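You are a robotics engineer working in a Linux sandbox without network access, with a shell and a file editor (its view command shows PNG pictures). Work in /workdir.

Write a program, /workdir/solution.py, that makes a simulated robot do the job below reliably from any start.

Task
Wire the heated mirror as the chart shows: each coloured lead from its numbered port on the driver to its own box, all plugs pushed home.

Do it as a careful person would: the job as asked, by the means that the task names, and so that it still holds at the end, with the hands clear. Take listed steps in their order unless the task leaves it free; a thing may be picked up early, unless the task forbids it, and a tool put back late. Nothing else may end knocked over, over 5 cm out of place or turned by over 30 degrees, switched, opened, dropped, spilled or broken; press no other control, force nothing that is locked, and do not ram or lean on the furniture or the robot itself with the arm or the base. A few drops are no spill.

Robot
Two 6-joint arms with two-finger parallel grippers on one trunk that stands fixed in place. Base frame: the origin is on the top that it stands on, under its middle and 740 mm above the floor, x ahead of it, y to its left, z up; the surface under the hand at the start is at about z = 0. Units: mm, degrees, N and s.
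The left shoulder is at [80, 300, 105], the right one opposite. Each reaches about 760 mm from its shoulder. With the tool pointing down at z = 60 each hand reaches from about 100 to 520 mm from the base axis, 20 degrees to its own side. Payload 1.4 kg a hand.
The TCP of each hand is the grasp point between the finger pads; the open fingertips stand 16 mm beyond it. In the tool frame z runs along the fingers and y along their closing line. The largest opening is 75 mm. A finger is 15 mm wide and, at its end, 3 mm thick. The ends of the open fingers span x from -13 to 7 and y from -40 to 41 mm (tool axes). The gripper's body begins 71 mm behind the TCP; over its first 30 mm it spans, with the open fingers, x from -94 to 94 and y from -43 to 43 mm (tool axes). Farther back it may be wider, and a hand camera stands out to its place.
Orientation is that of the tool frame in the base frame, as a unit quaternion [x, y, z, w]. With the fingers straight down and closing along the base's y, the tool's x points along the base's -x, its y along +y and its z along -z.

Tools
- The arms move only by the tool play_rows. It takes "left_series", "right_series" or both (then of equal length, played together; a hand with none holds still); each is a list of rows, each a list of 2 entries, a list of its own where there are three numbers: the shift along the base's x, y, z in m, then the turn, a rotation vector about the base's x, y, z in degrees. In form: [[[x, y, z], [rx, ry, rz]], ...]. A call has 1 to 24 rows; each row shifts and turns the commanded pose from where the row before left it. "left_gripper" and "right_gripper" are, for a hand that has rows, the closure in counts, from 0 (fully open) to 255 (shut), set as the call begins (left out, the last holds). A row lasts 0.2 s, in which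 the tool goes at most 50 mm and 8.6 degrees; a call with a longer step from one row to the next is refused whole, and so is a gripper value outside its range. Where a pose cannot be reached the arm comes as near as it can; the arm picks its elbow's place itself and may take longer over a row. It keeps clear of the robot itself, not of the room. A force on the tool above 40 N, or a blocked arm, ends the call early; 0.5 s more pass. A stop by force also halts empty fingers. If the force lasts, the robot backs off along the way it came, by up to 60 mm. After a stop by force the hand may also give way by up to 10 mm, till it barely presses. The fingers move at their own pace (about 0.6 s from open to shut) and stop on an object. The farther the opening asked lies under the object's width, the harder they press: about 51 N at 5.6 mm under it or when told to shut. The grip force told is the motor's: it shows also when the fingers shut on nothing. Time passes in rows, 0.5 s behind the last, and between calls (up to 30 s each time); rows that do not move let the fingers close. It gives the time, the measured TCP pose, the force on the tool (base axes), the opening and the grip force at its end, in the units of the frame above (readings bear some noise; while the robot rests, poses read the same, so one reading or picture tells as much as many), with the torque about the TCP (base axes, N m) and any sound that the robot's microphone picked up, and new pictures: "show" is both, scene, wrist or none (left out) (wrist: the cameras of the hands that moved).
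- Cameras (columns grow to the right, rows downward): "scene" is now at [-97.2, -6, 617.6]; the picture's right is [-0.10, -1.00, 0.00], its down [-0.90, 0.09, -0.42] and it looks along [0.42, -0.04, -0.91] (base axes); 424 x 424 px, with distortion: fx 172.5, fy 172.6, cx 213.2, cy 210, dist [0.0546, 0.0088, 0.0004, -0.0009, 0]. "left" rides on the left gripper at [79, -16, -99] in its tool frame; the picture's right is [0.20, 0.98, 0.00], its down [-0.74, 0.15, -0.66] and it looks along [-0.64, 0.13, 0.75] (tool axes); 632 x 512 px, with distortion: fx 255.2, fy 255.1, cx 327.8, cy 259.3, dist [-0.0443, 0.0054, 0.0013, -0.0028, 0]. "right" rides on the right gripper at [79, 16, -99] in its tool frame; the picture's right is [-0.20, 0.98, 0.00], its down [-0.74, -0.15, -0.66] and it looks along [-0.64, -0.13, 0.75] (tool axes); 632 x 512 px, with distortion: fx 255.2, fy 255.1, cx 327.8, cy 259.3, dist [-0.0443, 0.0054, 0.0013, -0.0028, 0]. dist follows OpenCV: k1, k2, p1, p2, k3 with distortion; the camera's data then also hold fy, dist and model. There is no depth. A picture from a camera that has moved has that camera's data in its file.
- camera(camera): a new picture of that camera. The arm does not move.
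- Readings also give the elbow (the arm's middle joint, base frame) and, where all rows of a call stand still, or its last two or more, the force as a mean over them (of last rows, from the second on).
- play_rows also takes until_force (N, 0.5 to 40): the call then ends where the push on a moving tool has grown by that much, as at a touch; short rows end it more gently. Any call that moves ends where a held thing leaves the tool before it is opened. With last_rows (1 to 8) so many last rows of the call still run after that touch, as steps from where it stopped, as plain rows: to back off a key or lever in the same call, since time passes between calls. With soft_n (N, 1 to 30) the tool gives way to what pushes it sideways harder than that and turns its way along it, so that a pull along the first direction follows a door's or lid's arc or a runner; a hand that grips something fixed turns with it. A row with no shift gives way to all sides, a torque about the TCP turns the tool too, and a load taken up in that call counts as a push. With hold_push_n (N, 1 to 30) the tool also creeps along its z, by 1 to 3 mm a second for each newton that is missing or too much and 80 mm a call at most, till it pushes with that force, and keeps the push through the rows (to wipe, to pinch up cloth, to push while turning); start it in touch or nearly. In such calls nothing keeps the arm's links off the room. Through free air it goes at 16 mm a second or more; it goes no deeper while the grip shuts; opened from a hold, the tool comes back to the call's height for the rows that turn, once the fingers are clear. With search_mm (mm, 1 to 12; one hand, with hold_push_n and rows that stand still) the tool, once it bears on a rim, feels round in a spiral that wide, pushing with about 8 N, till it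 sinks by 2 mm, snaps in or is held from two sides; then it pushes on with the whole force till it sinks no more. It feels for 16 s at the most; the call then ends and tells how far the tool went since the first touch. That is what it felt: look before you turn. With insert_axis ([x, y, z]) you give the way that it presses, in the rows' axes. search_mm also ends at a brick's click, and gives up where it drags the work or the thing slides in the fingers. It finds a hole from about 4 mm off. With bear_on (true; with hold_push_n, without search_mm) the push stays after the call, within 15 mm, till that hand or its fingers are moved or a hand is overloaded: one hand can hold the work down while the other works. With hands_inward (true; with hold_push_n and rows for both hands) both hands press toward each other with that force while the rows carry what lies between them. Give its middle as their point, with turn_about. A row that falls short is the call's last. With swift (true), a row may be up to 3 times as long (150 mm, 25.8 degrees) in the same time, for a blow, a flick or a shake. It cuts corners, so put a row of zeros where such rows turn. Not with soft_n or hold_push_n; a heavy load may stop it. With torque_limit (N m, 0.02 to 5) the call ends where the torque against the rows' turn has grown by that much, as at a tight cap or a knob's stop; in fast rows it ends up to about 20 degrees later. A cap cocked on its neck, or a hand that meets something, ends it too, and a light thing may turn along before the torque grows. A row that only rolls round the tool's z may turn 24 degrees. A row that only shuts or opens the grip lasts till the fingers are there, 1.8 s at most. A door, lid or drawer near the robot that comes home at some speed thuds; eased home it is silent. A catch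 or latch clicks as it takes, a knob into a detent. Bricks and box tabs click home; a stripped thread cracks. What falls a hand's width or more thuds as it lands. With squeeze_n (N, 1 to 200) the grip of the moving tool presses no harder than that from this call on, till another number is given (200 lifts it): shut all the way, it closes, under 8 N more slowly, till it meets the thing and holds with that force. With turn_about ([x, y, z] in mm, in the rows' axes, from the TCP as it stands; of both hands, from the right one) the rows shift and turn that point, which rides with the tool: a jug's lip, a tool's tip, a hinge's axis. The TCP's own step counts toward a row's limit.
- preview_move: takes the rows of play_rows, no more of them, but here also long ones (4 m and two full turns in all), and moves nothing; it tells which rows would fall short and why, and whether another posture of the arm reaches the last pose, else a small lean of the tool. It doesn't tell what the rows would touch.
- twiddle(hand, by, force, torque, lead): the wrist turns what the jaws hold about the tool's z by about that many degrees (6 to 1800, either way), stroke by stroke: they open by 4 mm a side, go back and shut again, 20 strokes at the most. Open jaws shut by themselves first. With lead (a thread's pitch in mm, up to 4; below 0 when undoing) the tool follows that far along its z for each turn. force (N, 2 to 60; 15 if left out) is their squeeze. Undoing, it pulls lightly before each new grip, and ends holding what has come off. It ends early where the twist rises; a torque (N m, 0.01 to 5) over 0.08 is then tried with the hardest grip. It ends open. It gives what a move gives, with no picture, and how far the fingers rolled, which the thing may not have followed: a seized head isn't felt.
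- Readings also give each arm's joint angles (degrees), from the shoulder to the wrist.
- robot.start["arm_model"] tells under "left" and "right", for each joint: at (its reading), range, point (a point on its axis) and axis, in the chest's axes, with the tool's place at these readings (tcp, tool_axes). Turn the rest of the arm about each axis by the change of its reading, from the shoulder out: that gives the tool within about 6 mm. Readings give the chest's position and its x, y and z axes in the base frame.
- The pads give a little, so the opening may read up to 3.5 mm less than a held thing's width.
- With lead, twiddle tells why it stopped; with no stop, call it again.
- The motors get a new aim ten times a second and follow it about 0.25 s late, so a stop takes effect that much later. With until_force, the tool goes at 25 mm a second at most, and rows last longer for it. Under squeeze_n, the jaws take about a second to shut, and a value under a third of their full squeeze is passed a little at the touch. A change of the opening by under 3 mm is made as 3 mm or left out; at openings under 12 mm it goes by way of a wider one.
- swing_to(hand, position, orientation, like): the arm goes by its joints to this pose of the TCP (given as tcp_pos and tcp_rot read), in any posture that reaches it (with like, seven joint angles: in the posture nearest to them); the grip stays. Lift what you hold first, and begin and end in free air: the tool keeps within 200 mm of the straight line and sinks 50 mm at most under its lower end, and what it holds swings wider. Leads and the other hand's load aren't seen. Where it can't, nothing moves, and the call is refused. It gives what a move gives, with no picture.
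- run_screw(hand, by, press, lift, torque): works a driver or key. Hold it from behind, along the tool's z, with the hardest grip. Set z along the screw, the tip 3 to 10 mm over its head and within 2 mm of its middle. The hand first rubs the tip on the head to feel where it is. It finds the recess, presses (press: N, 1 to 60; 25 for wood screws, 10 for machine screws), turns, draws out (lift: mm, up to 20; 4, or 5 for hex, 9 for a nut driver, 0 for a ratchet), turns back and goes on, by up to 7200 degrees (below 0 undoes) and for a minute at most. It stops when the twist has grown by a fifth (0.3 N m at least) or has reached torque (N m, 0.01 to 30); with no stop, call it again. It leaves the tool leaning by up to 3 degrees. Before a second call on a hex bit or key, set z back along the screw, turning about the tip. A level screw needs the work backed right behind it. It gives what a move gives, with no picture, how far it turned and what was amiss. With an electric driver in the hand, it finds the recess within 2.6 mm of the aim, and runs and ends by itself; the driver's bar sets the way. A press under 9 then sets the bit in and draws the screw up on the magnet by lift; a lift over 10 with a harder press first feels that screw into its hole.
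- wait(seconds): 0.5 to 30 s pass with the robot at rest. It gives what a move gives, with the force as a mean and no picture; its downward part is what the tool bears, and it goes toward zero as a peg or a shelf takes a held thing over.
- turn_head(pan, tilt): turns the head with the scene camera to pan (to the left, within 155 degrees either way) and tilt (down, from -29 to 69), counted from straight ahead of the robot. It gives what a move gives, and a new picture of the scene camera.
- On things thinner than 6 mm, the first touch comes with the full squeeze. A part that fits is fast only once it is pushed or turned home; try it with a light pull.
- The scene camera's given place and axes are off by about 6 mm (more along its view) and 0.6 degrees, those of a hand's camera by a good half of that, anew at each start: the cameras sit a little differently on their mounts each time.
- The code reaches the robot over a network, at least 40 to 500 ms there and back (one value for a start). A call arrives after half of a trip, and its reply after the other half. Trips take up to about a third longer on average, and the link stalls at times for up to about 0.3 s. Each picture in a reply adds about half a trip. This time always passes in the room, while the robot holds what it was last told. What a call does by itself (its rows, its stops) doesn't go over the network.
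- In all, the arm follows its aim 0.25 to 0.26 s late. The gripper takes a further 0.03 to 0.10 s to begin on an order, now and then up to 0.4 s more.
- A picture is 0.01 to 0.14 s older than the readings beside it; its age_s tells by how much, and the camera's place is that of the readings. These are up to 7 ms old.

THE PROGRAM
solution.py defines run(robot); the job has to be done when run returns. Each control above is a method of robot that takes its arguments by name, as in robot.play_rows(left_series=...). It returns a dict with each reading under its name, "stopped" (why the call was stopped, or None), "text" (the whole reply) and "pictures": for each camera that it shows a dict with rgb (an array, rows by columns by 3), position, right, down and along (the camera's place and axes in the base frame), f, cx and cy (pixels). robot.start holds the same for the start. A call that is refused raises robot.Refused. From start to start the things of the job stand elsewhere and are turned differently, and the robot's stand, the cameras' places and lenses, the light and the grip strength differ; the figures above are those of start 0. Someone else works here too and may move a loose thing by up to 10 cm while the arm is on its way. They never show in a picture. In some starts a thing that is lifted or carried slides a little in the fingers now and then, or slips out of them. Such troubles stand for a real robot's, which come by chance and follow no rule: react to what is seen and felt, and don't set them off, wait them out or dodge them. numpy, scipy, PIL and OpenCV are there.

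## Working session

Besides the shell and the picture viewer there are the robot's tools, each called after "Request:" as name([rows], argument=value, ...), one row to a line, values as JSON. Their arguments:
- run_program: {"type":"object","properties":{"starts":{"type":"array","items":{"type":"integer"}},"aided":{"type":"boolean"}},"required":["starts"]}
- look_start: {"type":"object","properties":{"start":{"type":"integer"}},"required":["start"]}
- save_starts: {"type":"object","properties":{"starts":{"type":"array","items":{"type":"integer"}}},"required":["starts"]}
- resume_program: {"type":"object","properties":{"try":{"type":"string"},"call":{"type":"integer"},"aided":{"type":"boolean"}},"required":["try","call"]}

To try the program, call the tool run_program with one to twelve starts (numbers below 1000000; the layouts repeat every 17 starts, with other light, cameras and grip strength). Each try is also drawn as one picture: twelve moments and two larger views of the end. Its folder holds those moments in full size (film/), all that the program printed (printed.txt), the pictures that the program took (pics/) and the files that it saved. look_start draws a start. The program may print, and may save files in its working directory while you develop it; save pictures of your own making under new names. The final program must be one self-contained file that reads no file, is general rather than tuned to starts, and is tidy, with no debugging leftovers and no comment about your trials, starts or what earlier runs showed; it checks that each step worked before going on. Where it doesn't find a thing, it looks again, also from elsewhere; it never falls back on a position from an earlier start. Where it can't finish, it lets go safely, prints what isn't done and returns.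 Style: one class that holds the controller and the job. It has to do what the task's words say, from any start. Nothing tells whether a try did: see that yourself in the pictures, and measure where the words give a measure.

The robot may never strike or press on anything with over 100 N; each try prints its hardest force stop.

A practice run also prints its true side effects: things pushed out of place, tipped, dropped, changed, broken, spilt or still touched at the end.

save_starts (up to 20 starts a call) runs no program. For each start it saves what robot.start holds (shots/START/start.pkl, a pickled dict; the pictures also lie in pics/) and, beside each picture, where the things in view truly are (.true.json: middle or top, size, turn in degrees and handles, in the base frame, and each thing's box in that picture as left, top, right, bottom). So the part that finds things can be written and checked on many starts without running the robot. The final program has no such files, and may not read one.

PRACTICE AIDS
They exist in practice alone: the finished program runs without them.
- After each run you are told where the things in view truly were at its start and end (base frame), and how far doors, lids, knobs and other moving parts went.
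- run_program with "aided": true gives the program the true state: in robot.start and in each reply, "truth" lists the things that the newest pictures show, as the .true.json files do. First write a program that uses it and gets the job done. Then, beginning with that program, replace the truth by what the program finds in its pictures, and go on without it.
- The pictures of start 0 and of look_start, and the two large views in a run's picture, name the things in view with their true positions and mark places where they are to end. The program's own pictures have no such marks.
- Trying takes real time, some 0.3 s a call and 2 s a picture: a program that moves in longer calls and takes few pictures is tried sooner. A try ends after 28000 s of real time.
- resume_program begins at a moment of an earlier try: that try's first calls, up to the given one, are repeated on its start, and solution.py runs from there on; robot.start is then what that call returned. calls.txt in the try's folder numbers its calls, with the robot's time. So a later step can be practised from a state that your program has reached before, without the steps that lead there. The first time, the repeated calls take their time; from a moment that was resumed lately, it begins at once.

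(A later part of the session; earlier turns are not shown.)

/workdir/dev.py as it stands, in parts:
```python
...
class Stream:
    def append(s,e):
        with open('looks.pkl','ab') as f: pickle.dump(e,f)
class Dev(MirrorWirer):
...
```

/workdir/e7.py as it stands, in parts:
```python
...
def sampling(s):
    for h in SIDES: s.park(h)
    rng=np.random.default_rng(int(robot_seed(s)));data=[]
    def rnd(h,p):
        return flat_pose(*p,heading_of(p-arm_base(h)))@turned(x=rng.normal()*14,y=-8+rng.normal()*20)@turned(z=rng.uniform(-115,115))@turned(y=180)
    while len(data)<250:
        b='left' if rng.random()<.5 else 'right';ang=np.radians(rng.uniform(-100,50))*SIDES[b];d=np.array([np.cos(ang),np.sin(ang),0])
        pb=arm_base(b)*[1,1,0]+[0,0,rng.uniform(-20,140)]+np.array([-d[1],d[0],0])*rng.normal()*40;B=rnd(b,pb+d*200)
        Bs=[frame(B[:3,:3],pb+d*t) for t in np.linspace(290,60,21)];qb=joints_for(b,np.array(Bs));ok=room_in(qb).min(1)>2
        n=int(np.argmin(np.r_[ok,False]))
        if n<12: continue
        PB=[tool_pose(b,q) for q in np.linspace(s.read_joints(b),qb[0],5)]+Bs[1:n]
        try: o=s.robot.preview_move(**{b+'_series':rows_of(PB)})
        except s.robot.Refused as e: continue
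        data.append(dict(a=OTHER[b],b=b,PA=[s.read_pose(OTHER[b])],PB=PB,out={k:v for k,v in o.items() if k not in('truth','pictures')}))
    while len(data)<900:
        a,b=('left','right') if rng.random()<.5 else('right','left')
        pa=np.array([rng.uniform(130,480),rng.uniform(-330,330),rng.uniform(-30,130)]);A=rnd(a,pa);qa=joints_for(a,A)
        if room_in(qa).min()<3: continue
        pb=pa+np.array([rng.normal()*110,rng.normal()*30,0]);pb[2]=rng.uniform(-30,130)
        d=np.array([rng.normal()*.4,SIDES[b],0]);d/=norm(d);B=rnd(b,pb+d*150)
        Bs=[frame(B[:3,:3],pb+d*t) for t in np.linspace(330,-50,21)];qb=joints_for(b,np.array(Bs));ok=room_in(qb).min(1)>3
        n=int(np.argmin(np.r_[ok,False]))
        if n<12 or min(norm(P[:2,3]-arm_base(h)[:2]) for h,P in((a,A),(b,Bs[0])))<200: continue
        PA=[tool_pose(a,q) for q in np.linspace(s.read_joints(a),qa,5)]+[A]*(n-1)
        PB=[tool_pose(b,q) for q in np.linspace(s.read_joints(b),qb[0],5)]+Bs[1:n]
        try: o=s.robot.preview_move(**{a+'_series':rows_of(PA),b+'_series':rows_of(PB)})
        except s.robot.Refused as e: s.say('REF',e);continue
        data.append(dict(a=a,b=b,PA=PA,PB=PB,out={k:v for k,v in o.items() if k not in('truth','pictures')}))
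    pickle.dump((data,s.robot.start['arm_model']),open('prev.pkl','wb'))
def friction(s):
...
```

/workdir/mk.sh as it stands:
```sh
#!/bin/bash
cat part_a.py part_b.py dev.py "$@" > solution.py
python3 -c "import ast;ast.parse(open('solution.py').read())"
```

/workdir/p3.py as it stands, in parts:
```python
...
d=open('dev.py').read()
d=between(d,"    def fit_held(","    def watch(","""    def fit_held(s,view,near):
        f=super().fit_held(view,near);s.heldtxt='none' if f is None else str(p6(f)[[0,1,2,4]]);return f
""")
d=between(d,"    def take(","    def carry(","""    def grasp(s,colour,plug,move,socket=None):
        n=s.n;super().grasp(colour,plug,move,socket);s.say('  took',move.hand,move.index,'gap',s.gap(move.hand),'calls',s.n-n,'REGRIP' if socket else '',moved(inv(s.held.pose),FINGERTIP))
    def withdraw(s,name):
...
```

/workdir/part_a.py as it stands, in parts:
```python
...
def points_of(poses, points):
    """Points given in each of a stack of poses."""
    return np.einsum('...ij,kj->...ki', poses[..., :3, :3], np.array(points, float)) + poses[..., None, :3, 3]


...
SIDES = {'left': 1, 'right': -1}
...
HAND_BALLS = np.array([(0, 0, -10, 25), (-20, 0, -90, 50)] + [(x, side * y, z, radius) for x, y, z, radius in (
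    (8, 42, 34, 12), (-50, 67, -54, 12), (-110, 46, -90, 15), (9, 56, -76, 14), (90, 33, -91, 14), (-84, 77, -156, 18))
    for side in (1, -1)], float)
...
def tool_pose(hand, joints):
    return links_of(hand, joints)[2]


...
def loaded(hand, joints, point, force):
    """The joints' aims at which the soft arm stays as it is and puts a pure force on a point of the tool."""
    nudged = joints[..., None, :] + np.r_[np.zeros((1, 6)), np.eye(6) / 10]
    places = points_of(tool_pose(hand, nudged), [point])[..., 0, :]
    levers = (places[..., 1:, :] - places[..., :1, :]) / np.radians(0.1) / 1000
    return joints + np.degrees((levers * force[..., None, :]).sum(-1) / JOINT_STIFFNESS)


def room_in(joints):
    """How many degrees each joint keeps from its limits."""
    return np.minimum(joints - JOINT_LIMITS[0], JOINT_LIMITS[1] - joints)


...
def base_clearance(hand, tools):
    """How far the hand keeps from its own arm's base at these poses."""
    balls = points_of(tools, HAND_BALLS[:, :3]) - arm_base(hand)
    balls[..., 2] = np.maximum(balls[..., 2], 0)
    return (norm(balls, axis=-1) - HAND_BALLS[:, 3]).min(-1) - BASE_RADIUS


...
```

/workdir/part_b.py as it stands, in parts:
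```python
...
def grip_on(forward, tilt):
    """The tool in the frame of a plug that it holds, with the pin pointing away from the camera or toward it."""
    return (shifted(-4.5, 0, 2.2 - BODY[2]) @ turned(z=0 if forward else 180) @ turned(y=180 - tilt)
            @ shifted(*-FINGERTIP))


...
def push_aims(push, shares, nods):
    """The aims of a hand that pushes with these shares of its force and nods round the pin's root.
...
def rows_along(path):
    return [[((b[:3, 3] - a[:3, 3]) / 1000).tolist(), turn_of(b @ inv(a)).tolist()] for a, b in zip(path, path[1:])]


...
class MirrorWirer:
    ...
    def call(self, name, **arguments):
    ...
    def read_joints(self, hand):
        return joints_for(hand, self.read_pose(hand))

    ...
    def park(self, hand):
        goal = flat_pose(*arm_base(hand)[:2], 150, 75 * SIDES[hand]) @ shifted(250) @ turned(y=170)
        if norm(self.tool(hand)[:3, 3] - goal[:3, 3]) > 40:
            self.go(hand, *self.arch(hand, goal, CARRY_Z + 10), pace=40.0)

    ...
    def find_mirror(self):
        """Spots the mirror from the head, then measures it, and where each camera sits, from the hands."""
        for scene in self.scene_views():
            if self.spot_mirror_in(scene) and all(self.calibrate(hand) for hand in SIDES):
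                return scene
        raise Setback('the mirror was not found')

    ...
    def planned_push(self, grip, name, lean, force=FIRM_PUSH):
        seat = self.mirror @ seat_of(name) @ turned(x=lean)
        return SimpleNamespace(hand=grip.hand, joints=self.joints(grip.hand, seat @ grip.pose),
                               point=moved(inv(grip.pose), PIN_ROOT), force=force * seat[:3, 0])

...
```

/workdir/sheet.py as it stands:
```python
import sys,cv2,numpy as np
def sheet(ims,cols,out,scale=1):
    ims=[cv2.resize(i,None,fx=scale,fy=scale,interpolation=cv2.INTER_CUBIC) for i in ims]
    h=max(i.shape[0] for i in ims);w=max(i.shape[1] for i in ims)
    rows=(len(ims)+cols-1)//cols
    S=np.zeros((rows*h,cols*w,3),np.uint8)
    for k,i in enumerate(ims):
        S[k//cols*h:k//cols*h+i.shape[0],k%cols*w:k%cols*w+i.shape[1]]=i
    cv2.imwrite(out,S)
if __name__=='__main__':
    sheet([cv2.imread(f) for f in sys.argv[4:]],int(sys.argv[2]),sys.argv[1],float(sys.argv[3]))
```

```bash
cd /workdir && cat dev.py && cat e9.py && cat p1.py && cat t37.py
```

```text
import pickle, time as _time, traceback
np.set_printoptions(precision=1, suppress=True, linewidth=200)
def p6(T): return np.r_[T[:3,3],Rotation.from_matrix(T[:3,:3]).as_euler('xyz',degrees=True)]
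class Stream:
    def append(s,e):
        with open('looks.pkl','ab') as f: pickle.dump(e,f)
class Dev(MirrorWirer):
    def __init__(s,robot):
        super().__init__(robot); s.n=0; s.looks=Stream(); s.snaps={}; s.truth=robot.start.get('truth',[]); s.t0=_time.time(); s.ref=np.eye(4); s.npv=0
    def say(s,*a):
        with open('trace.txt','a') as f: print('%3d %4.0f'%(s.n,s.state['time']),*a,file=f)
    def call(s,name,**k):
        try: o=super().call(name,**k)
        except Setback as e: s.say('REFUSED',e); raise
        s.n+=1
        if o.get('truth'): s.truth=o['truth']
        if o.get('pictures'): s.pic=o['pictures']
        if o.get('stopped'): s.say('STOP',o['stopped'][:160])
        if o.get('heard'): s.say('HEARD',o['heard'])
        odd=[l for l in o.get('text','').split('\n') if l.strip() and not l.startswith(('right_','left_','right joints','left joints','chest','head','time','stop','heard','picture','scene'))]
        if odd and name=='play_rows': s.say('TEXT',str(odd)[:300])
        if name=='preview_move' and 'short' in o['text'] and not getattr(s,'quiet',0): s.say('    preview',re.sub(r'row [\d, ]+\(','(',o['text'].replace('\n',' '))[:110])
        if name=='turn_head': s.looks.append(dict(n=s.n,hand='scene',pic=s.packed('scene')))
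        return o
    def packed(s,c):
        pic=dict(s.pic[c]); pic['rgb']=cv2.imencode('.jpg',pic['rgb'],[cv2.IMWRITE_JPEG_QUALITY,97,cv2.IMWRITE_JPEG_SAMPLING_FACTOR,cv2.IMWRITE_JPEG_SAMPLING_FACTOR_444])[1]; return pic
    def true(s,name,near=None):
        T=[t for t in s.truth if t['name']==name]
        if near is not None: T=sorted(T,key=lambda t:norm(np.array(t['centre'])-near))[:1]
        return [(*map(int,t['centre']),t.get('yaw'),t.get('tilt')) for t in T]
    def look(s,hand,spread=(13,)):
        b=s.tool(hand); v=super().look(hand,spread); s.view=v
        s.say('    look',hand[0],'%d %.2f'%(v.fit.good,v.fit.share) if spread else '-','' if v.registered else 'NOREG','corr',p6(inv(b)@s.tool(hand)),'F',s.state[hand+'_force'],'gap',s.gap(hand))
        s.looks.append(dict(n=s.n,hand=hand,pic=s.packed(hand),camera=v.camera,mirror=s.mirror,tic=s.tool_in_camera[hand],gap=s.gap(hand),reg=v.registered,truth=s.truth,held=dict(vars(s.held)) if s.held else None,seated=dict(s.seated),state={k:x for k,x in s.state.items() if k not in('pictures','truth','text')}))
        return v
    def follow(s,view,colour,expected,within):
        p=super().follow(view,colour,expected,within);s.say('   plug',p6(p),s.true(colour+' plug',p[:3,3])) if p is not None else s.say('LOST',colour,p6(expected),s.true(colour+' plug'));return p
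    def seek(s,colour):
        n=s.n;p=super().seek(colour);s.say('  seek',colour,'calls',s.n-n,p6(inv(s.mirror)@p)[[0,1,2,4,5]],s.true(colour+' plug',p[:3,3]));return p
    def fit_held(s,view,near):
        f=super().fit_held(view,near);s.heldtxt='none' if f is None else str(p6(f)[[0,1,2,4]]);return f
    def watch(s,spreads=None):
        r=super().watch(spreads);p=inv(s.mirror)@s.held_plug();T=s.true(s.held.colour+' plug',(s.mirror@p)[:3,3]);M=[t for t in s.truth if t['name']=='heated mirror'];tr=''
        if M: s.M=flat_pose(*M[0]['centre'][:2],0,M[0]['yaw']+90)
        if T and hasattr(s,'M'): tr=moved(inv(s.M@s.ref),T[0][:3])
        s.say('   at',p6(inv(s.ref)@p),'true',tr,T[0][4] if T else '','held',s.heldtxt,'' if s.held.secure else 'INSECURE %s'%moved(inv(s.held.pose),FINGERTIP),'' if s.view.registered else 'NOREG');return r
    def grasp(s,colour,plug,move,socket=None):
        n=s.n;super().grasp(colour,plug,move,socket);s.say('  took',move.hand,move.index,'gap',s.gap(move.hand),'calls',s.n-n,'REGRIP' if socket else '',moved(inv(s.held.pose),FINGERTIP))
    def withdraw(s,name):
        r=super().withdraw(name);s.say('   FREE' if r else '   STUCK');return r
    def note_miss(s,name,depth):
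        super().note_miss(name,depth);s.say('   felt %.1f depth %.1f'%(s.held.felt,depth))
    def carry(s,goal):
        s.high=0;super().carry(goal)
        if s.high: s.say('   CARRIED HIGH')
    def arch(s,hand,goal,height=TRAVEL_Z):
        if height==TRAVEL_Z: s.high=1
        return super().arch(hand,goal,height)
    def line_up(s,*a):
        r=super().line_up(*a)
        if not r: s.say('   LINEUP FAILED')
        return r
    def advance(s,colour,name):
        s.snaps[s.n]=pickle.dumps({k:v for k,v in vars(s).items() if k in KEEP});s.say('ADVANCE',colour,name)
        if s.n>MAXCALLS: raise RuntimeError('too many calls')
        super().advance(colour,name)
    def push(s,name,force,rock):
        super().push(name,force,rock);s.say('   push',force,s.sounds)
    def brace(s,name):
        n=s.n;super().brace(name);h=OTHER[s.held.hand];s.say('   braced',h,moved(inv(s.mirror)@s.tool(h),FINGERTIP),'tilt %.0f'%np.degrees(np.arccos(-s.tool(h)[2,2])),'calls',s.n-n)
    def depth_in(s,view,colour,name):
        d=super().depth_in(view,colour,name)
        if d is not None or name in s.seated: s.say('   depth',colour,name,d and round(d,1))
        return d
    def weigh_endings(s,name):
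        n=s.n;s.quiet=True;super().weigh_endings(name);s.quiet=False
        if s.n>n: s.say(' endings',name,s.endings[name].costs,s.endings[name].leans,'calls',s.n-n)
    def find_brace(s,*a):
        q=getattr(s,'quiet',0);s.quiet=True;r=super().find_brace(*a);s.quiet=q;return r
    def plan(s,colour,plug,*e):
        M=super().plan(colour,plug,*e);name=e[0];s.planned=getattr(s,'planned',None)
        if s.planned==s.n: return M
        s.planned=s.n;i=int(np.argmin([m.cost for m in M]));m=M[i]
        s.say(' plan',colour,name,'from',p6(inv(s.mirror)@plug)[[0,1,5]],np.array([x.cost for x in M]),i,('END lean %d'%m.lean) if m.ends else p6(m.spot)[[0,1,5]]);return M
    def lay(s):
        s.ref=s.held.move.spot;s.say('LAY',s.held.colour,s.held.hand,s.held.move.index,p6(s.ref)[[0,1,5]]);super().lay()
    def insert(s,name):
        m=s.held.move;s.ref=seat_of(name);s.say('INSERT',s.held.colour,s.held.hand,m.index,name,'lean',m.lean,'mirror',s.estimate[12:],s.true('heated mirror'));r=super().insert(name);s.say('SEATED' if r else 'FAILED',name,s.estimate[12:]);return r
    def inspect(s):
        s.snaps[s.n]=pickle.dumps({k:v for k,v in vars(s).items() if k in KEEP});s.say('INSPECT');super().inspect()
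    def recover(s):
        import sys;s.say('SETBACK',sys.exc_info()[1]);s.backs=getattr(s,'backs',0)+1
        if s.backs>MAXBACK or s.n>MAXCALLS: raise RuntimeError('too many setbacks')
        super().recover()
    def save(s):
        s.say('END',len(s.seated),'real %.0f s cpu %.0f'%(_time.time()-s.t0,_time.process_time()));pickle.dump(s.snaps,open('snaps.pkl','wb'))
import re
KEEP=('estimate','covariance','residual','tool_in_camera','held','wiring','origins','last_seen','failures','fumbles','seated','cords','order','snapped','hanging','endings','laid')
RESUME=None;MAXBACK=5;MAXCALLS=1500
def run(robot):
    s=Dev(robot)
    try:
        if RESUME:
            vars(s).update(pickle.loads(pickle.load(open('/workdir/runs/%s/snaps.pkl'%RESUME[0],'rb'))[RESUME[1]]));s.n=RESUME[1];s.survey=lambda:None
        s.run()
    except Exception: s.say('CRASH',traceback.format_exc()[-700:].replace('\n',' | '));print('CRASH',traceback.format_exc()[-80:])
    finally:s.save()

def run(robot):
    s=Dev(robot);s.quiet=True;s.park('left');s.park('right');rng=np.random.default_rng(1);out=[];h='right';B=arm_base(h)
    while len(out)<700:
        kind=rng.choice([0,0,0,1,2]);z=rng.uniform(-20,150)
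        if kind==0: a=rng.uniform(-30,100);u=turned(z=a)[:3,0];P=np.array([(*(B+u*r)[:2],z) for r in np.arange(310,119,-10)])
        elif kind==1: y=rng.uniform(-160,120);P=np.array([(x,y,z) for x in np.arange(200,9,-10)])
        else: x=rng.uniform(40,220);P=np.array([(x,y,z) for y in np.arange(40,231,10)])
        t=rng.uniform(0,50);d=rng.uniform(0,2*np.pi);R=turned(t*np.cos(d),t*np.sin(d),0)@turned(z=heading_of(P[10]-B)+rng.uniform(-110,110))@turned(y=180)
        T=np.array([frame(R[:3,:3],p) for p in P]);q=joints_for(h,T);ok=room_in(q).min(1)>4;n=np.argmin(np.r_[ok,False])
        if n<8: continue
        way=list(tool_pose(h,np.linspace(s.read_joints(h),q[0],5)))
        o=s.call('preview_move',right_series=rows_along(way+list(T[1:n])))
        out.append(dict(kind=kind,T=T[:n],text=o['text']))
    pickle.dump(dict(out=out,left=s.read_pose('left'),start={k:v for k,v in robot.start.items() if k not in('pictures','truth')}),open('probe.pkl','wb'))
import re
def sub(s,old,new):
    assert s.count(old)==1,(s.count(old),old[:70]);return s.replace(old,new)
def between(s,start,end,new):
    assert s.count(start)==1,(s.count(start),start);i=s.index(start);j=s.index(end,i+1);return s[:i]+new+s[j:]
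# offline check of the planner over all layouts: sequence of moves for each plug
import json,glob,time,sys,pickle
exec(open('part_a.py').read()+open('part_b.py').read())
np.set_printoptions(precision=0,suppress=True,linewidth=200)
class R:
    start={}
M=pickle.load(open('mirrors.pkl','rb'))
class S(MirrorWirer):
    def park(s,h): pass
    def find_brace(s,braces,push,margin,count):
        b=base_clearance(push.hand,tool_pose(push.hand,loaded(push.hand,push.joints,push.point,push.force)))
        return 1 if b>-5 and (s.brace_costs(braces,push)-braces.cost).min()<.7 else None
W={'yellow':['1','LAMP A'],'blue':['2','SENSOR'],'red':['3','HEATER'],'green':['4','LAMP B']}
for st in map(int,sys.argv[1:]):
    T=[t for f in glob.glob(f'shots/{st}/pics/*.true.json') for t in (lambda j:j if isinstance(j,list) else j.get('things',[]))(json.load(open(f)))]
    s=S(R);s.estimate[12:]=M[st];s.wiring=W;out='%d %s'%(st,s.estimate[12:])
    for c in ('green','yellow','blue','red'):
        P=[t for t in T if t['name']==c+' plug']
        if not P: continue
        t=min(P,key=lambda t:norm(np.array(t['centre'])-s.mirror[:3,3]));plug=flat_pose(*t['centre'],180+wrapped(2*(t['yaw']+90))/2);s.origins[c]=plug;txt=''
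        for name in W[c]:
            txt+=' |';s.weigh_endings(name)
            for i in range(5):
                m=min(s.plan(c,plug,name),key=lambda m:m.cost);txt+=' %s%d'%(m.hand[0],m.index%4)+('(%.1f)'%m.cost if i==0 else '')
                if m.ends or np.isinf(m.cost): break
                k=np.argmin(np.abs(SPOTS-m.spot).sum((1,2)));bend=s.bends(c)[k];txt+='b%d'%bend if abs(bend)>25 else '';plug=s.mirror@m.spot@turned(z=-SPRING_BACK*bend)
            s.seated[name]=c;s.expect_other_end(c,name);p=s.last_seen[c];plug=flat_pose(*p[:2],7,heading_of(p-moved(s.mirror,(0,-150*s.side(c),0)))-15*s.side(c))
        out+=' '+c[0].upper()+txt[2:]
    print(' '.join(out.replace('. ',' ').replace('.]',']').split()))
```

```bash
cd /workdir && cat > t46.py <<'EOF'
import pickle,re,collections
exec(open('part_a.py').read())
np.set_printoptions(precision=1,suppress=True,linewidth=200)
D=pickle.load(open('runs/028_start6/probe.pkl','rb'))
c=collections.Counter()
for o in D['out']:
    c[(o['kind'],re.sub(r'[\d.\-, \[\]]+',' ',o['text'])[:150])]+=1
for k,v in c.most_common(25): print(v,k)
print(D['out'][0]['text']);print(D['out'][1]['text'])
print(D['start']['arm_model']['right'])
print(D['left'])
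EOF
python3 t46.py
```

```text
249 (np.int64(0), "right hand would fall short: row (row : the arm would meet the robot's body; short by mm and degrees; no clear posture reaches the last pose from here")
185 (np.int64(0), 'every row is in reach')
104 (np.int64(1), "right hand would fall short: row (row : the arm would meet the robot's body; short by mm and degrees; no clear posture reaches the last pose from here")
63 (np.int64(2), 'every row is in reach')
45 (np.int64(2), "right hand would fall short: row (row : the arm would meet the robot's body; short by mm and degrees; no clear posture reaches the last pose from here")
25 (np.int64(0), "right hand would fall short: row (row : the arm would meet the robot's body; short by mm and degrees; another posture of the arm reaches the last pose")
17 (np.int64(1), 'every row is in reach')
9 (np.int64(2), 'right hand would fall short: row (row : the arm would meet the other arm; short by mm and degrees; no clear posture reaches the last pose from here; i')
2 (np.int64(2), "right hand would fall short: row (row : the arm would meet the robot's body; short by mm and degrees; another posture of the arm reaches the last pose")
1 (np.int64(1), "right hand would fall short: row (row : the arm would meet the robot's body; short by mm and degrees; another posture of the arm reaches the last pose")
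every row is in reach
right hand would fall short: row 23 (row 23: the arm would meet the robot's body; short by 3.0 mm and 0.0 degrees; no clear posture reaches the last pose from here; it does with the tool turned by [-9.0, 12.0, -2.0] degrees about the base axes)
{'at': [-32.63, 6.98, 0.0, 99.05, 74.5, 90.13, -32.59], 'range': [[-148.0, 173.0], [-88.0, 118.0], [0.0, 0.0], [2.0, 175.0], [-88.0, 88.0], [2.0, 178.0], [-118.0, 118.0]], 'point': [[60.0, -300.0, -40.9], [76.9, -310.8, 0.0], [76.9, -310.8, 0.0], [103.9, -328.1, 262.1], [316.1, -464.0, 252.1], [348.8, -484.9, 177.7], [315.2, -463.5, 142.8]], 'axis': [[0.0, 0.0, 1.0], [0.5392, 0.8422, 0.0], [0.0, 0.0, 0.0], [0.5392, 0.8422, 0.0], [0.5392, 0.8422, 0.0], [-0.8422, 0.5392, 0.0093], [-0.0091, 0.0031, -1.0]], 'slides': [False, False, False, False, False, False, False], 'tcp': [270.0, -463.1, 12.2], 'tool_axes': [[-1.0, 0.0006, 0.0091], [0.0006, 1.0, 0.0031], [-0.0091, 0.0031, -1.0]]}
[[ -0.3  -1.    0.  125.4]
 [ -0.9   0.3   0.2 541.2]
 [ -0.2   0.   -1.  149.5]
 [  0.    0.    0.    1. ]]
```

```bash
cd /workdir && cat > t47.py <<'EOF'
import pickle,re,collections
exec(open('part_a.py').read())
np.set_printoptions(precision=1,suppress=True,linewidth=200)
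D=pickle.load(open('runs/028_start6/probe.pkl','rb'))
free=[];edge=[];kinds=[]
n=collections.Counter()
for o in D['out']:
    T=o['T'];t=o['text']
    if 'every row' in t: free+=list(T);continue
    if 'other arm' in t: continue
    m=re.search(r'\(row (\d+): .*?short by ([\d.]+) mm and ([\d.]+) deg',t);r=int(m.group(1));d=float(m.group(2));a=float(m.group(3))
    n[r<=4]+=1
    if r<=4: continue
    i=r-4
    free+=list(T[:i])
    if d<10.5 and a<1:
        P=T[i].copy();u=(T[i-1]-T[i])[:3,3]/10;P[:3,3]+=u*d;edge.append(P);kinds.append(o['kind'])
    else: n['odd']+=1
print(n,len(free),len(edge))
edge=np.array(edge);free=np.array(free);kinds=np.array(kinds)
pickle.dump((edge,free,kinds),open('bodyedge.pkl','wb'))
b=base_clearance('right',edge)
for k in range(3): print(k,np.percentile(b[kinds==k],[0,5,25,50,75,95,100]))
import matplotlib
EOF
python3 t47.py; grep -o "short by [0-9.]* mm" -r runs/028_start6/calls.txt | head -3
```

```text
Counter({False: 342, 'odd': 100, True: 84}) 9647 242
0 [-52.6 -27.8  -8.3  -0.5   8.3  87.2 188. ]
1 [-14.1  15.6  76.5 123.4 167.  224.7 263.2]
2 [162.4 163.5 193.3 255.2 282.3 331.2 349.1]Traceback (most recent call last):
  File "/workdir/t47.py", line 24, in <module>
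    import matplotlib
ModuleNotFoundError: No module named 'matplotlib'
```

```bash
cd /workdir && ls runs/027_start6 runs/027_start6/film | head -40; cat film.py; cat > t48.py <<'EOF'
import pickle,re,collections,numpy as np
D=pickle.load(open('runs/028_start6/probe.pkl','rb'))
ds=[]
for o in D['out']:
    m=re.search(r'\(row (\d+): .*?short by ([\d.]+) mm and ([\d.]+) deg',o['text'])
    if m and int(m.group(1))>4: ds.append((float(m.group(2)),float(m.group(3))))
print(collections.Counter(ds).most_common(30))
EOF
python3 t48.py
```

```text
runs/027_start6:
calls.txt
film
film.png
looks.pkl
pics
printed.txt
snaps.pkl
solution.py
trace.txt

runs/027_start6/film:
00_0s.png
01_27s.png
02_67s.png
03_112s.png
04_163s.png
05_237s.png
06_331s.png
07_439s.png
08_610s.png
09_714s.png
10_839s.png
11_937s.png
# film.py RUN:idx ... : crops of the film frames round the table
import sys,glob,cv2
from sheet import sheet
ims=[]
for a in sys.argv[1:]:
    r,ix=a.split(':');F=sorted(glob.glob(f'runs/{r}/film/*.png'))
    for i in ix.split(','):
        im=cv2.imread(F[int(i)]);im=cv2.resize(im[110:260,195:465],None,fx=2,fy=2,interpolation=cv2.INTER_CUBIC)
        cv2.putText(im,r[4:]+' '+F[int(i)].split('/')[-1][:-4],(5,18),0,.55,(255,0,255),2);ims.append(im)
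sheet(ims,min(3,len(ims)),'v/a.png')
[((11.0, 0.0), 47), ((7.0, 0.0), 43), ((4.0, 0.0), 38), ((12.0, 0.0), 38), ((9.0, 0.0), 34), ((8.0, 0.0), 34), ((5.0, 0.0), 33), ((10.0, 0.0), 32), ((6.0, 0.0), 25), ((13.0, 0.0), 15), ((3.0, 0.0), 9), ((14.0, 0.0), 3)]
```

View /workdir/runs/027_start6/film/00_0s.png

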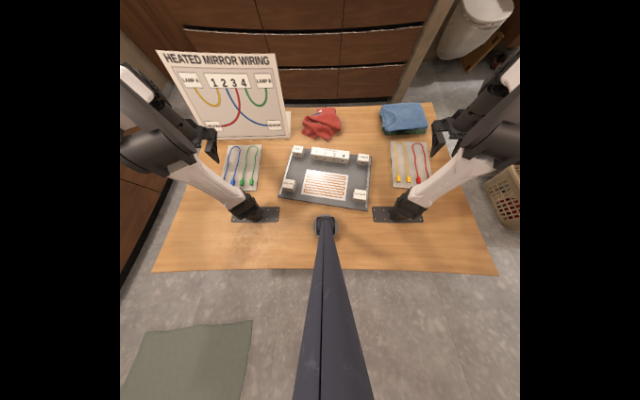

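```bash
cd /workdir && sed -i 's/if d<10.5 and a<1/if d<14.5 and a<1/; /import matplotlib/d' t47.py && python3 t47.py && cat > t49.py <<'EOF'
import pickle
exec(open('part_a.py').read())
from scipy.optimize import least_squares
np.set_printoptions(precision=1,suppress=True,linewidth=200)
edge,free,kinds=pickle.load(open('bodyedge.pkl','rb'))
free=free[::2]
def bodyd(P,b):
    # b: base cyl r,top ; plate hx,hy,top ; mast x,hx,hy ; foot hx,hy,top
    x,y,z=P[...,0],P[...,1],P[...,2];ay=np.abs(y)
    def box(dx,dy,dz): 
        d=np.stack([dx,dy,dz],-1);return norm(np.maximum(d,0),axis=-1)+np.minimum(d.max(-1),0)
    d1=box(np.hypot(x-60,ay-300)-b[0],z*0-1e3,z-b[1])
    d2=box(np.abs(x-60)-b[2],np.abs(ay-300)-b[3],z-b[4])
    d3=box(np.abs(x-b[5])-b[6],ay-b[7],z*0-1e3)
    d4=box(np.abs(x-b[5])-b[8],ay-b[9],z-b[10])
    return np.stack([d1,d2,d3,d4],-1)
def clear(T,b,H,parts=False):
    d=bodyd(points_of(T,H[:,:3]),b)-H[:,3,None]
    return d if parts else d.min((-1,-2))
def balls(h):
    h=h.reshape(-1,4);return np.r_[h,h*[1,-1,1,1]]
b0=np.array([45,100,36,100,15,0,25,25,45,45,15.])
h0=np.array([(0,0,-10,25),(-20,0,-90,50),(8,42,34,12),(-50,67,-54,12),(-110,46,-90,15),(9,56,-76,14),(90,33,-91,14),(-84,77,-156,18),(0,30,10,12),(-30,0,-160,40)],float)
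def res(p,w):
    b,H=p[:11],balls(p[11:])
    return np.r_[clear(edge,b,H),0.5*np.minimum(clear(free,b,H),0),w*(p[11:]-h0.ravel()),0.02*(b-b0)]
p=np.r_[b0,h0.ravel()]
for w in (3,0.3,0.05):
    p=least_squares(res,p,args=(w,),loss='soft_l1',f_scale=3,max_nfev=40).x
    b,H=p[:11],balls(p[11:]);e=clear(edge,b,H);f=clear(free,b,H)
    print(w,b,np.percentile(e,[1,5,25,50,75,95,99]),(f<-3).mean(),f.min())
    d=clear(edge,b,H,True);print(np.bincount(d.min(1).argmin(1),minlength=4),np.bincount(d.min(2).argmin(1)%len(h0)))
print(p[11:].reshape(-1,4))
pickle.dump(p,open('bodyfit.pkl','wb'))
EOF
time python3 t49.py
```

```text
Counter({False: 342, True: 84}) 9647 342
0 [-52.6 -27.2  -7.8  -0.1   8.9 110.1 188. ]
1 [-14.1  24.6  82.  127.7 168.8 221.7 263.2]
2 [159.  162.8 192.3 250.7 278.1 334.1 349.1]
3 [ 53.5 132.5  22.7 115.6  37.7   3.6  -9.9  31.9  30.7  47.7  56.2] [-23.1 -14.1  -2.8   1.4   6.5  16.4  23.7] 0.026326699834162522 -35.88570155783016
[170  47  49  76] [  6   8  41  48  23  76 115  12   7   6]
0.3 [ 69.  149.2  36.7 132.4  54.6   1.7   9.8  52.   48.8  58.1  69.9] [-20.8  -9.9  -2.6   1.1   6.1  16.2  25.6] 0.021766169154228857 -33.61250261948163
[163  56  53  70] [ 10   7  39  58  15  81 112  11   4   5]
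0.05 [ 69.2 149.4  37.4 132.3  55.6   1.4  10.6  52.7  49.5  58.5  70.5] [-20.7  -9.9  -2.6   1.    6.1  16.5  25.8] 0.021351575456053068 -34.02799696222796
[162  57  53  70] [ 10   7  39  58  15  81 112  11   4   5]
[[  -9.2    8.1  -18.5    8.3]
 [ -34.1    0.   -87.8   24.9]
 [  15.    44.    26.   -13.1]
 [ -51.7   67.1  -41.4   -1.1]
 [-108.1   47.6  -85.8   -5.1]
 [  13.6   58.7  -64.8   -3.6]
 [ 103.6   18.1  -83.2   -8. ]
 [ -91.2   74.9 -168.1   -5.4]
 [   2.4   22.    13.    -7.1]
 [ -36.1   -0.  -168.1    6. ]]
real	5m30.270s
user	5m7.736s
sys	0m30.369s
```

```bash
cd /workdir && python3 -c "
import pickle,numpy as np
np.set_printoptions(precision=0,suppress=True)
M=pickle.load(open('mirrors.pkl','rb'));print({k:np.array(v).round().tolist() for k,v in M.items()} if isinstance(M,dict) else M)"; grep -E "endings|SETBACK|INSERT|braced|SEATED|FAILED|preview" runs/027_start6/trace.txt | cut -c1-170 | head -60
```

```text
{0: [288.0, -26.0, -11.0], 1: [294.0, -132.0, 1.0], 2: [300.0, 15.0, -6.0], 3: [305.0, -188.0, 11.0], 4: [330.0, 175.0, 3.0], 5: [300.0, -220.0, -11.0], 6: [250.0, -20.0, -9.0], 7: [318.0, -148.0, -12.0], 8: [321.0, -173.0, 4.0], 9: [303.0, 167.0, 3.0], 10: [233.0, -2.0, 5.0], 11: [319.0, -152.0, 4.0], 12: [290.0, 9.0, 7.0], 13: [279.0, 69.0, -3.0], 14: [317.0, -199.0, 3.0], 15: [281.0, 29.0, 1.0], 16: [280.0, 130.0, 3.0]}
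 35   41  endings 4 [4.2 inf inf inf 0.6 inf 1.2 inf] [ 0  0  0  0 10  0  0  0] calls 21
 64   98 INSERT green right 6 4 lean 0 mirror [238.7  -9.1  -9.5] [(242, -6, 27, -100.0, 0)]
 75  114    braced left [ 10.2 157.   11.6] tilt 0 calls 4
114  158 SEATED 4 [236.7  -7.8 -10.2]
132  174  endings LAMP B [4.8 inf inf inf 0.5 inf 2.1 inf] [-30   0   0   0   0   0 -20   0] calls 15
166  239 INSERT green right 6 LAMP B lean -20 mirror [237.1  -8.8 -10.2] [(242, -6, 27, -100.0, 0)]
177  256    braced left [-70.5  80.2  11. ] tilt 0 calls 4
196  275 SEATED LAMP B [237.   -9.3 -10.2]
208  292  endings 1 [0.4 inf inf inf 1.9 5.4 6.6 inf] [  0   0   0   0  20 -10  10   0] calls 9
254  379 INSERT yellow left 0 1 lean 0 mirror [237.5  -8.1 -10.5] [(242, -6, 27, -100.0, 0)]
266  396    braced right [   9.6 -119.6   15. ] tilt 0 calls 5
280  414 SEATED 1 [237.7  -8.7 -10.3]
302  426  endings LAMP A [0.8 inf inf inf 4.9 6.2 7.2 inf] [10  0  0  0 30 20 20  0] calls 19
355  530 INSERT yellow left 0 LAMP A lean 10 mirror [238.   -9.1 -10.5] [(242, -6, 27, -100.0, 0)]
368  548    braced right [-111.5    0.6   13.2] tilt 30 calls 6
375  558 SEATED LAMP A [238.3  -9.1 -10.7]
390  570  endings 2 [0.7 inf inf inf 1.4 5.5 2.5 inf] [  0   0   0   0  30 -10  30   0] calls 12
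417  619 INSERT blue left 0 2 lean 0 mirror [237.7  -9.6 -10.5] [(242, -6, 27, -100.0, 0)]
429  639    braced right [-110.   -39.2   19.2] tilt 30 calls 5
437  645     preview right hand would fall short: (row 1: the arm would meet the robot's body; short by 22.0 mm and 4.0 degrees; no
438  645     preview right hand would fall short: (row 1: the arm would meet the robot's body; short by 22.0 mm and 4.0 degrees; no
439  645     preview right hand would fall short: (row 1: the arm would meet the robot's body; short by 22.0 mm and 4.0 degrees; no
440  645     preview right hand would fall short: (row 1: the arm would meet the robot's body; short by 22.0 mm and 4.0 degrees; no
441  645     preview right hand would fall short: (row 1: the arm would meet the robot's body; short by 22.0 mm and 4.0 degrees; no
442  645     preview right hand would fall short: (row 1: the arm would meet the robot's body; short by 22.0 mm and 4.0 degrees; no
442  645 SETBACK the arms have no room to push
457  681 SETBACK the fingers did not close on the blue plug
468  708 INSERT blue right 4 2 lean 30 mirror [238.   -9.5 -10.5] [(242, -6, 27, -100.0, 0)]
479  724    braced left [ 16.7 156.8  15.3] tilt 2 calls 4
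489  740 SEATED 2 [237.6  -9.6 -10.6]
509  751  endings SENSOR [4.  inf inf inf inf inf inf 4.4] [30  0  0  0  0  0  0 30] calls 17
537  808 INSERT blue left 0 SENSOR lean 30 mirror [237.6  -9.9 -10.6] [(242, -6, 27, -100.0, 0)]
552  824    braced right [  14.7 -156.8   13.3] tilt 16 calls 8
562  832     preview right hand would fall short: (row 2: the arm would meet the robot's body; short by 4.0 mm and 1.0 degrees; ano
563  832     preview right hand would fall short: (row 2: the arm would meet the robot's body; short by 4.0 mm and 1.0 degrees; ano
564  832     preview right hand would fall short: (row 2: the arm would meet the robot's body; short by 4.0 mm and 1.0 degrees; ano
565  832     preview right hand would fall short: (row 2: the arm would meet the robot's body; short by 4.0 mm and 1.0 degrees; ano
566  832     preview right hand would fall short: (row 2: the arm would meet the robot's body; short by 4.0 mm and 1.0 degrees; ano
567  832     preview right hand would fall short: (row 2: the arm would meet the robot's body; short by 4.0 mm and 1.0 degrees; ano
567  832 SETBACK the arms have no room to push
580  861 INSERT blue right 7 SENSOR lean 30 mirror [237.4 -10.2 -10.4] [(242, -6, 27, -100.0, 0)]
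616  861 SETBACK the free hand cannot hold the mirror
630  897 SETBACK the fingers did not close on the blue plug
641  922 INSERT blue right 7 SENSOR lean 30 mirror [237.4 -10.3 -10.3] [(242, -6, 27, -100.0, 0)]
684  928 SETBACK the free hand cannot hold the mirror
```

```bash
cd /workdir && cat > t50.py <<'EOF'
import pickle
exec(open('part_a.py').read())
from scipy.optimize import least_squares
np.set_printoptions(precision=1,suppress=True,linewidth=200)
edge,free,kinds=pickle.load(open('bodyedge.pkl','rb'))
def parts(b):
    # centre x, centre |y|, half x, half y, top, rounding
    return np.array([(60,300,0,0,b[0],b[1]),(60,300,0,b[2],b[3],b[4]),(b[5],0,0,0,700,b[6]),(b[5],0,0,abs(b[7]),b[8],b[9])])
def clear(P,b,full=False):
    B=parts(b);Q=P[...,None,:]
    d=np.stack([np.abs(Q[...,0]-B[:,0])-B[:,2],np.abs(np.abs(Q[...,1])-B[:,1])-B[:,3],Q[...,2]-B[:,4]],-1)
    d=norm(np.maximum(d,0),axis=-1)-B[:,5]-HAND_BALLS[:,3,None]
    return d if full else d.min((-1,-2))
E=points_of(edge,HAND_BALLS[:,:3]);F=points_of(free,HAND_BALLS[:,:3])
b=np.array([85,52,95,15,22,0,20,10,30,35.]);F=F[clear(F,b)<30]
for i in range(2):
    b=least_squares(lambda b:np.r_[clear(E,b),0.5*np.minimum(clear(F,b),0)],b,loss='soft_l1',f_scale=4,max_nfev=40).x
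    e=clear(E,b);f=clear(F,b);print(b,np.percentile(e,[1,5,25,50,75,95,99]),(f<-3).sum(),f.min(),np.bincount(clear(E,b,True).min(1).argmin(1)))
b=np.round(b);k=clear(E,b,True).min(1).argmin(1)
for i in range(4): print(i,np.percentile(clear(E,b)[k==i],[1,5,25,50,75,95,99]))
k=clear(E,b,True).min(2).argmin(1)
for i in np.unique(k): print(HAND_BALLS[i],(k==i).sum(),np.percentile(clear(E,b)[k==i],[5,25,50,75,95]))
EOF
time python3 t50.py
```

```text
[102.3  53.2  92.3  28.6  17.8   6.7  -1.4  19.7  33.9  28.2] [-30.4 -17.7  -1.7   4.9  10.3  20.3  24.5] 292 -45.796208679374374 [175  41  55  71]
[102.3  53.2  92.3  28.6  17.8   6.7  -1.4  19.7  33.9  28.2] [-30.4 -17.7  -1.7   4.9  10.3  20.3  24.5] 292 -45.7962087555446 [175  41  55  71]
0 [-36.9 -22.   -1.6   6.1   9.7  18.1  23.8]
1 [-16.  -10.3  -1.7   1.6  10.3  19.6  22.8]
2 [-16.4  -8.9  -1.1   6.9  15.   22.   26.6]
3 [-17.3 -15.4  -2.5   2.4   8.9  15.6  20.2]
[  0.   0. -10.  25.] 3 [-2.8  3.2 10.6 13.8 16.3]
[-20.   0. -90.  50.] 8 [-17.  -12.5   0.1  16.1  23.4]
[ 8. 42. 34. 12.] 39 [-14.8  -6.    0.5   5.6  14.8]
[  8. -42.  34.  12.] 23 [-10.9  -2.5   0.6   6.   11.7]
[-50.  67. -54.  12.] 29 [-2.6  1.6  6.9 10.3 19.8]
[-50. -67. -54.  12.] 7 [-2.4  4.6  5.6  7.3 10.5]
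[-110.   46.  -90.   15.] 19 [-6.2  1.7 13.4 20.7 24.3]
[-110.  -46.  -90.   15.] 10 [-10.5   0.1   6.3  14.1  24.3]
[  9.  56. -76.  14.] 28 [-4.2  0.1  6.8 11.7 16.8]
[  9. -56. -76.  14.] 33 [-5.7  3.1  6.1  8.9 14.3]
[ 90.  33. -91.  14.] 92 [-6.6  1.   7.3 11.1 18. ]
[ 90. -33. -91.  14.] 35 [-37.3 -22.4 -15.6   5.8  14.2]
[ -84.   77. -156.   18.] 11 [-6.4 -0.9 12.2 17.2 21.1]
[ -84.  -77. -156.   18.] 5 [-4.5 -3.6 -2.8  6.7  9.1]
real	0m1.815s
user	0m2.792s
sys	0m0.134s
```

```bash
cd /workdir && cp part_a.py bak28_a.py && cp part_b.py bak28_b.py && cat > e10.py <<'EOF'

def run(robot):
    s=Dev(robot);s.quiet=True;s.find_mirror();s.park('left');s.park('right');out=[]
    for name in ('SENSOR','HEATER'):
        for hand in SIDES:
            for fw,tilt in ((1,5),(1,20),(1,35),(0,-35),(0,-20),(0,0),(0,15),(0,30)):
                g=SimpleNamespace(hand=hand,forward=fw,pose=grip_on(fw,tilt),cost=0)
                for lean in (-45,-30,-15,0,15,30,45):
                    p=s.planned_push(g,name,lean,33)
                    if room_in(p.joints).min()<2: continue
                    sh=np.arange(1,12)/11
                    reaching=list(tool_pose(hand,np.linspace(s.read_joints(hand),p.joints,7)))
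                    o=s.call('preview_move',**{hand+'_series':rows_along(reaching+push_aims(p,sh,sh*0))})
                    m=re.search(r'\(row (\d+): ([^;]*)',o['text'])
                    out.append((name,hand,fw,tilt,lean,33 if not m else 3*(int(m.group(1))-7),m.group(2)[-12:] if m else '',room_in(p.joints).min(),room_in(loaded(hand,p.joints,p.point,p.force)).min()))
    pickle.dump(dict(out=out,estimate=s.estimate),open('probe.pkl','wb'))
EOF
./mk.sh e10.py
```

```text
(no output)
```

Request:
run_program(starts=[6,10], aided=true)

```text
start 6: the program ran to its end; ended at 57 s after 112 calls; force stops 0; side effects: none; picture: runs/029_start6/film.png
truly, at the start (base frame, mm): yellow lead middle [338.0, -362.0, 11.0]; yellow plug middle [220.0, -329.0, 15.0], turned -96.0 degrees; yellow plug middle [216.0, -371.0, 15.0], turned -96.0 degrees; blue lead middle [324.0, 448.0, 11.0]; blue plug middle [201.0, 464.0, 15.0], turned -88.0 degrees; blue plug middle [202.0, 422.0, 15.0], turned -88.0 degrees; red lead middle [330.0, -445.0, 11.0]; red plug middle [211.0, -413.0, 15.0], turned -96.0 degrees; red plug middle [207.0, -454.0, 15.0], turned -96.0 degrees; green lead middle [328.0, 364.0, 11.0]; green plug middle [206.0, 380.0, 15.0], turned -88.0 degrees; green plug middle [208.0, 338.0, 15.0], turned -88.0 degrees; cable board middle [304.0, -401.0, 4.0], turned -96.0 degrees; lead board middle [296.0, 405.0, 4.0], turned -88.0 degrees; wiring chart middle [561.0, 399.0, 133.0], turned -88.0 degrees; folded blue t-shirt middle [568.0, -397.0, 31.0], turned 1.0 degrees
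truly, at the end (base frame, mm): yellow lead middle [338.0, -362.0, 11.0]; yellow plug middle [220.0, -329.0, 15.0], turned -96.0 degrees; yellow plug middle [216.0, -371.0, 15.0], turned -96.0 degrees; blue lead middle [324.0, 448.0, 11.0]; blue plug middle [201.0, 464.0, 15.0], turned -88.0 degrees; blue plug middle [202.0, 422.0, 15.0], turned -88.0 degrees; red lead middle [330.0, -445.0, 11.0]; red plug middle [211.0, -413.0, 15.0], turned -96.0 degrees; red plug middle [207.0, -454.0, 15.0], turned -96.0 degrees; green lead middle [328.0, 364.0, 11.0]; green plug middle [206.0, 380.0, 15.0], turned -88.0 degrees; green plug middle [208.0, 338.0, 15.0], turned -88.0 degrees; cable board middle [304.0, -401.0, 4.0], turned -96.0 degrees; lead board middle [296.0, 405.0, 4.0], turned -88.0 degrees

start 10: the program ran to its end; ended at 61 s after 111 calls; force stops 0; side effects: none; picture: runs/029_start10/film.png
truly, at the start (base frame, mm): yellow lead middle [315.0, -308.0, 11.0]; yellow plug middle [192.0, -306.0, 15.0], turned -81.0 degrees; yellow plug middle [198.0, -347.0, 15.0], turned -81.0 degrees; blue lead middle [318.0, 442.0, 11.0]; blue plug middle [194.0, 447.0, 15.0], turned -83.0 degrees; blue plug middle [199.0, 405.0, 15.0], turned -83.0 degrees; red lead middle [328.0, -391.0, 11.0]; green lead middle [329.0, 359.0, 11.0]; green plug middle [207.0, 364.0, 15.0], turned -83.0 degrees; green plug middle [212.0, 322.0, 15.0], turned -83.0 degrees; lead board middle [294.0, 396.0, 4.0], turned -83.0 degrees; cable board middle [291.0, -354.0, 4.0], turned -81.0 degrees; folded blue t-shirt middle [568.0, -397.0, 31.0], turned 1.0 degrees; folded green t-shirt middle [565.0, -399.0, 10.0], turned -1.0 degrees; wiring chart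 middle [575.0, 400.0, 133.0], turned -91.0 degrees; heated mirror middle [233.0, -2.0, 27.0], turned -85.0 degrees
truly, at the end (base frame, mm): yellow lead middle [315.0, -308.0, 11.0]; yellow plug middle [192.0, -306.0, 15.0], turned -81.0 degrees; yellow plug middle [198.0, -347.0, 15.0], turned -81.0 degrees; blue lead middle [318.0, 442.0, 11.0]; blue plug middle [194.0, 447.0, 15.0], turned -83.0 degrees; blue plug middle [199.0, 405.0, 15.0], turned -83.0 degrees; red lead middle [328.0, -391.0, 11.0]; red plug middle [205.0, -389.0, 15.0], turned -81.0 degrees; red plug middle [211.0, -430.0, 15.0], turned -81.0 degrees; green lead middle [329.0, 359.0, 11.0]; green plug middle [207.0, 364.0, 15.0], turned -83.0 degrees; green plug middle [212.0, 322.0, 15.0], turned -83.0 degrees; lead board middle [294.0, 396.0, 4.0], turned -83.0 degrees; cable board middle [291.0, -354.0, 4.0], turned -81.0 degrees
```

```bash
cd /workdir && cat > t51.py <<'EOF'
import pickle,collections
for r in ('029_start6','029_start10'):
    D=pickle.load(open(f'runs/{r}/probe.pkl','rb'));print(r,D['estimate'][12:].round())
    G=collections.OrderedDict()
    for name,hand,fw,tilt,lean,F,why,r0,r1 in D['out']: G.setdefault((name,hand[0],fw,tilt),[]).append('%d:%d%s(%d,%d)'%(lean,F,'' if not why else why[-4:-3],r0,r1))
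    for k,v in G.items(): print(k,' '.join(v))
EOF
python3 t51.py
```

```text
029_start6 [242. -10. -10.]
('SENSOR', 'l', 1, 5) -15:30 (11,20) 0:24 (22,30) 15:12b(30,38) 30:12b(36,34) 45:12b(33,29)
('SENSOR', 'l', 1, 20) -45:33(9,15) -30:33(23,29) -15:33(35,44) 0:33(44,48) 15:30 (46,41) 30:33(39,35) 45:33(33,29)
('SENSOR', 'l', 1, 35) -45:33(24,14) -30:33(37,27) -15:33(50,40) 0:33(55,51) 15:33(48,44) 30:33(41,37) 45:30b(35,31)
('SENSOR', 'r', 0, -35) -15:0d(2,-27) 0:3d(4,-26) 15:3d(5,-25) 30:3d(3,-24)
('SENSOR', 'r', 0, -20) -30:6d(8,-22) -15:12d(13,-21) 0:15d(16,-20) 15:15d(17,-19) 30:15d(15,-18) 45:9b(10,-17)
('SENSOR', 'r', 0, 0) -45:15d(14,-12) -30:21d(23,-10) -15:24d(29,-9) 0:12b(32,-8) 15:12b(34,-6) 30:15b(32,-4) 45:-3b(28,-3)
('SENSOR', 'r', 0, 15) -45:24b(24,0) -30:15b(34,1) -15:9b(36,2) 0:6b(33,3) 15:3b(31,5) 30:3b(30,8) 45:-3b(25,11)
('SENSOR', 'r', 0, 30) -45:9b(26,14) -30:3b(29,17) -15:0b(24,17) 0:-3b(21,13) 15:-3b(18,11) 30:-3b(17,9) 45:-3b(17,10)
('HEATER', 'l', 1, 5) 30:12d(3,-10)
('HEATER', 'l', 0, -35) -45:18d(11,-11) -30:15d(12,-13) -15:12d(11,-16) 0:6d(6,-20)
('HEATER', 'l', 0, -20) -45:21b(27,0) -30:27d(27,-5) -15:21d(23,-9) 0:18d(17,-14) 15:9d(9,-18)
('HEATER', 'l', 0, 0) -45:3b(26,17) -30:21b(31,8) -15:21b(38,2) 0:27b(30,-2) 15:24d(21,-7) 30:12d(10,-13)
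('HEATER', 'l', 0, 15) -45:3b(13,4) -30:9b(19,12) -15:18b(27,14) 0:21b(36,8) 15:30b(28,3) 30:27d(17,-3) 45:9d(4,-10)
('HEATER', 'l', 0, 30) -30:9b(9,3) -15:12b(18,12) 0:24b(27,22) 15:33(35,16) 30:33(23,8) 45:30d(10,0)
('HEATER', 'r', 1, 5) -45:-3b(19,23) -30:12 (22,24) -15:33(22,23) 0:33(21,21) 15:33(17,17) 30:33(11,12)
('HEATER', 'r', 1, 20) -45:18 (35,36) -30:21 (42,41) -15:30 (48,47) 0:33(46,47) 15:33(43,44) 30:33(40,41) 45:33(30,25)
('HEATER', 'r', 1, 35) -45:33(36,36) -30:33(42,41) -15:33(48,48) 0:33(55,55) 15:33(58,58) 30:33(43,44) 45:33(28,31)
029_start10 [235.   1.   5.]
('SENSOR', 'l', 1, 5) -30:33(7,9) -15:33(15,17) 0:27 (20,22) 15:15 (23,26) 30:12 (25,28) 45:-3b(24,28)
('SENSOR', 'l', 1, 20) -45:33(28,22) -30:33(35,38) -15:33(41,44) 0:33(45,47) 15:27 (46,45) 30:24 (40,38) 45:30 (35,33)
('SENSOR', 'l', 1, 35) -45:33(27,27) -30:33(41,40) -15:33(56,54) 0:33(54,52) 15:33(47,45) 30:33(40,39) 45:33(35,33)
('SENSOR', 'r', 0, -35) 0:6d(4,-22) 15:9d(7,-20) 30:9d(7,-18) 45:9d(5,-17)
('SENSOR', 'r', 0, -20) -15:9d(9,-20) 0:15d(15,-17) 15:18d(19,-14) 30:21d(21,-11) 45:3b(19,-8)
('SENSOR', 'r', 0, 0) -30:15d(12,-13) -15:21b(21,-9) 0:12b(29,-6) 15:15b(34,-3) 30:3b(34,1) 45:0b(31,6)
('SENSOR', 'r', 0, 15) -45:15d(8,-8) -30:27b(20,-2) -15:12b(30,1) 0:12b(33,4) 15:3b(27,7) 30:-3b(21,12) 45:-6b(17,9)
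('SENSOR', 'r', 0, 30) -45:33(15,2) -30:18b(27,9) -15:15b(31,14) 0:6b(23,17) 15:-3b(16,10) 30:-6b(10,3) 45:-6b(4,-2)
('HEATER', 'l', 0, -35) -30:6d(4,-23) -15:6d(5,-24) 0:3d(4,-25)
('HEATER', 'l', 0, -20) -45:3b(13,-15) -30:18d(17,-16) -15:15d(17,-18) 0:15d(16,-20) 15:12d(12,-21) 30:6d(5,-23)
('HEATER', 'l', 0, 0) -45:-3b(30,0) -30:9b(34,-3) -15:12b(34,-6) 0:12b(31,-8) 15:21b(26,-10) 30:18d(19,-12) 45:12d(9,-15)
('HEATER', 'l', 0, 15) -45:-3b(25,14) -30:0b(28,9) -15:3b(30,5) 0:6b(33,3) 15:12b(37,1) 30:30b(29,0) 45:27d(19,-3)
('HEATER', 'l', 0, 30) -45:-3b(13,5) -30:-3b(14,7) -15:-3b(17,10) 0:-3b(21,14) 15:0b(26,16) 30:9b(32,14) 45:21b(28,9)
('HEATER', 'r', 1, 5) -45:0b(33,31) -30:12b(31,36) -15:21 (26,35) 0:21 (20,29) 15:33(12,21)
('HEATER', 'r', 1, 20) -45:33(34,31) -30:30 (40,36) -15:30 (46,43) 0:33(43,50) 15:33(36,45) 30:33(27,32) 45:33(16,17)
('HEATER', 'r', 1, 35) -45:33(35,32) -30:33(41,38) -15:33(48,45) 0:33(55,52) 15:33(53,46) 30:33(39,32) 45:33(26,18)
```

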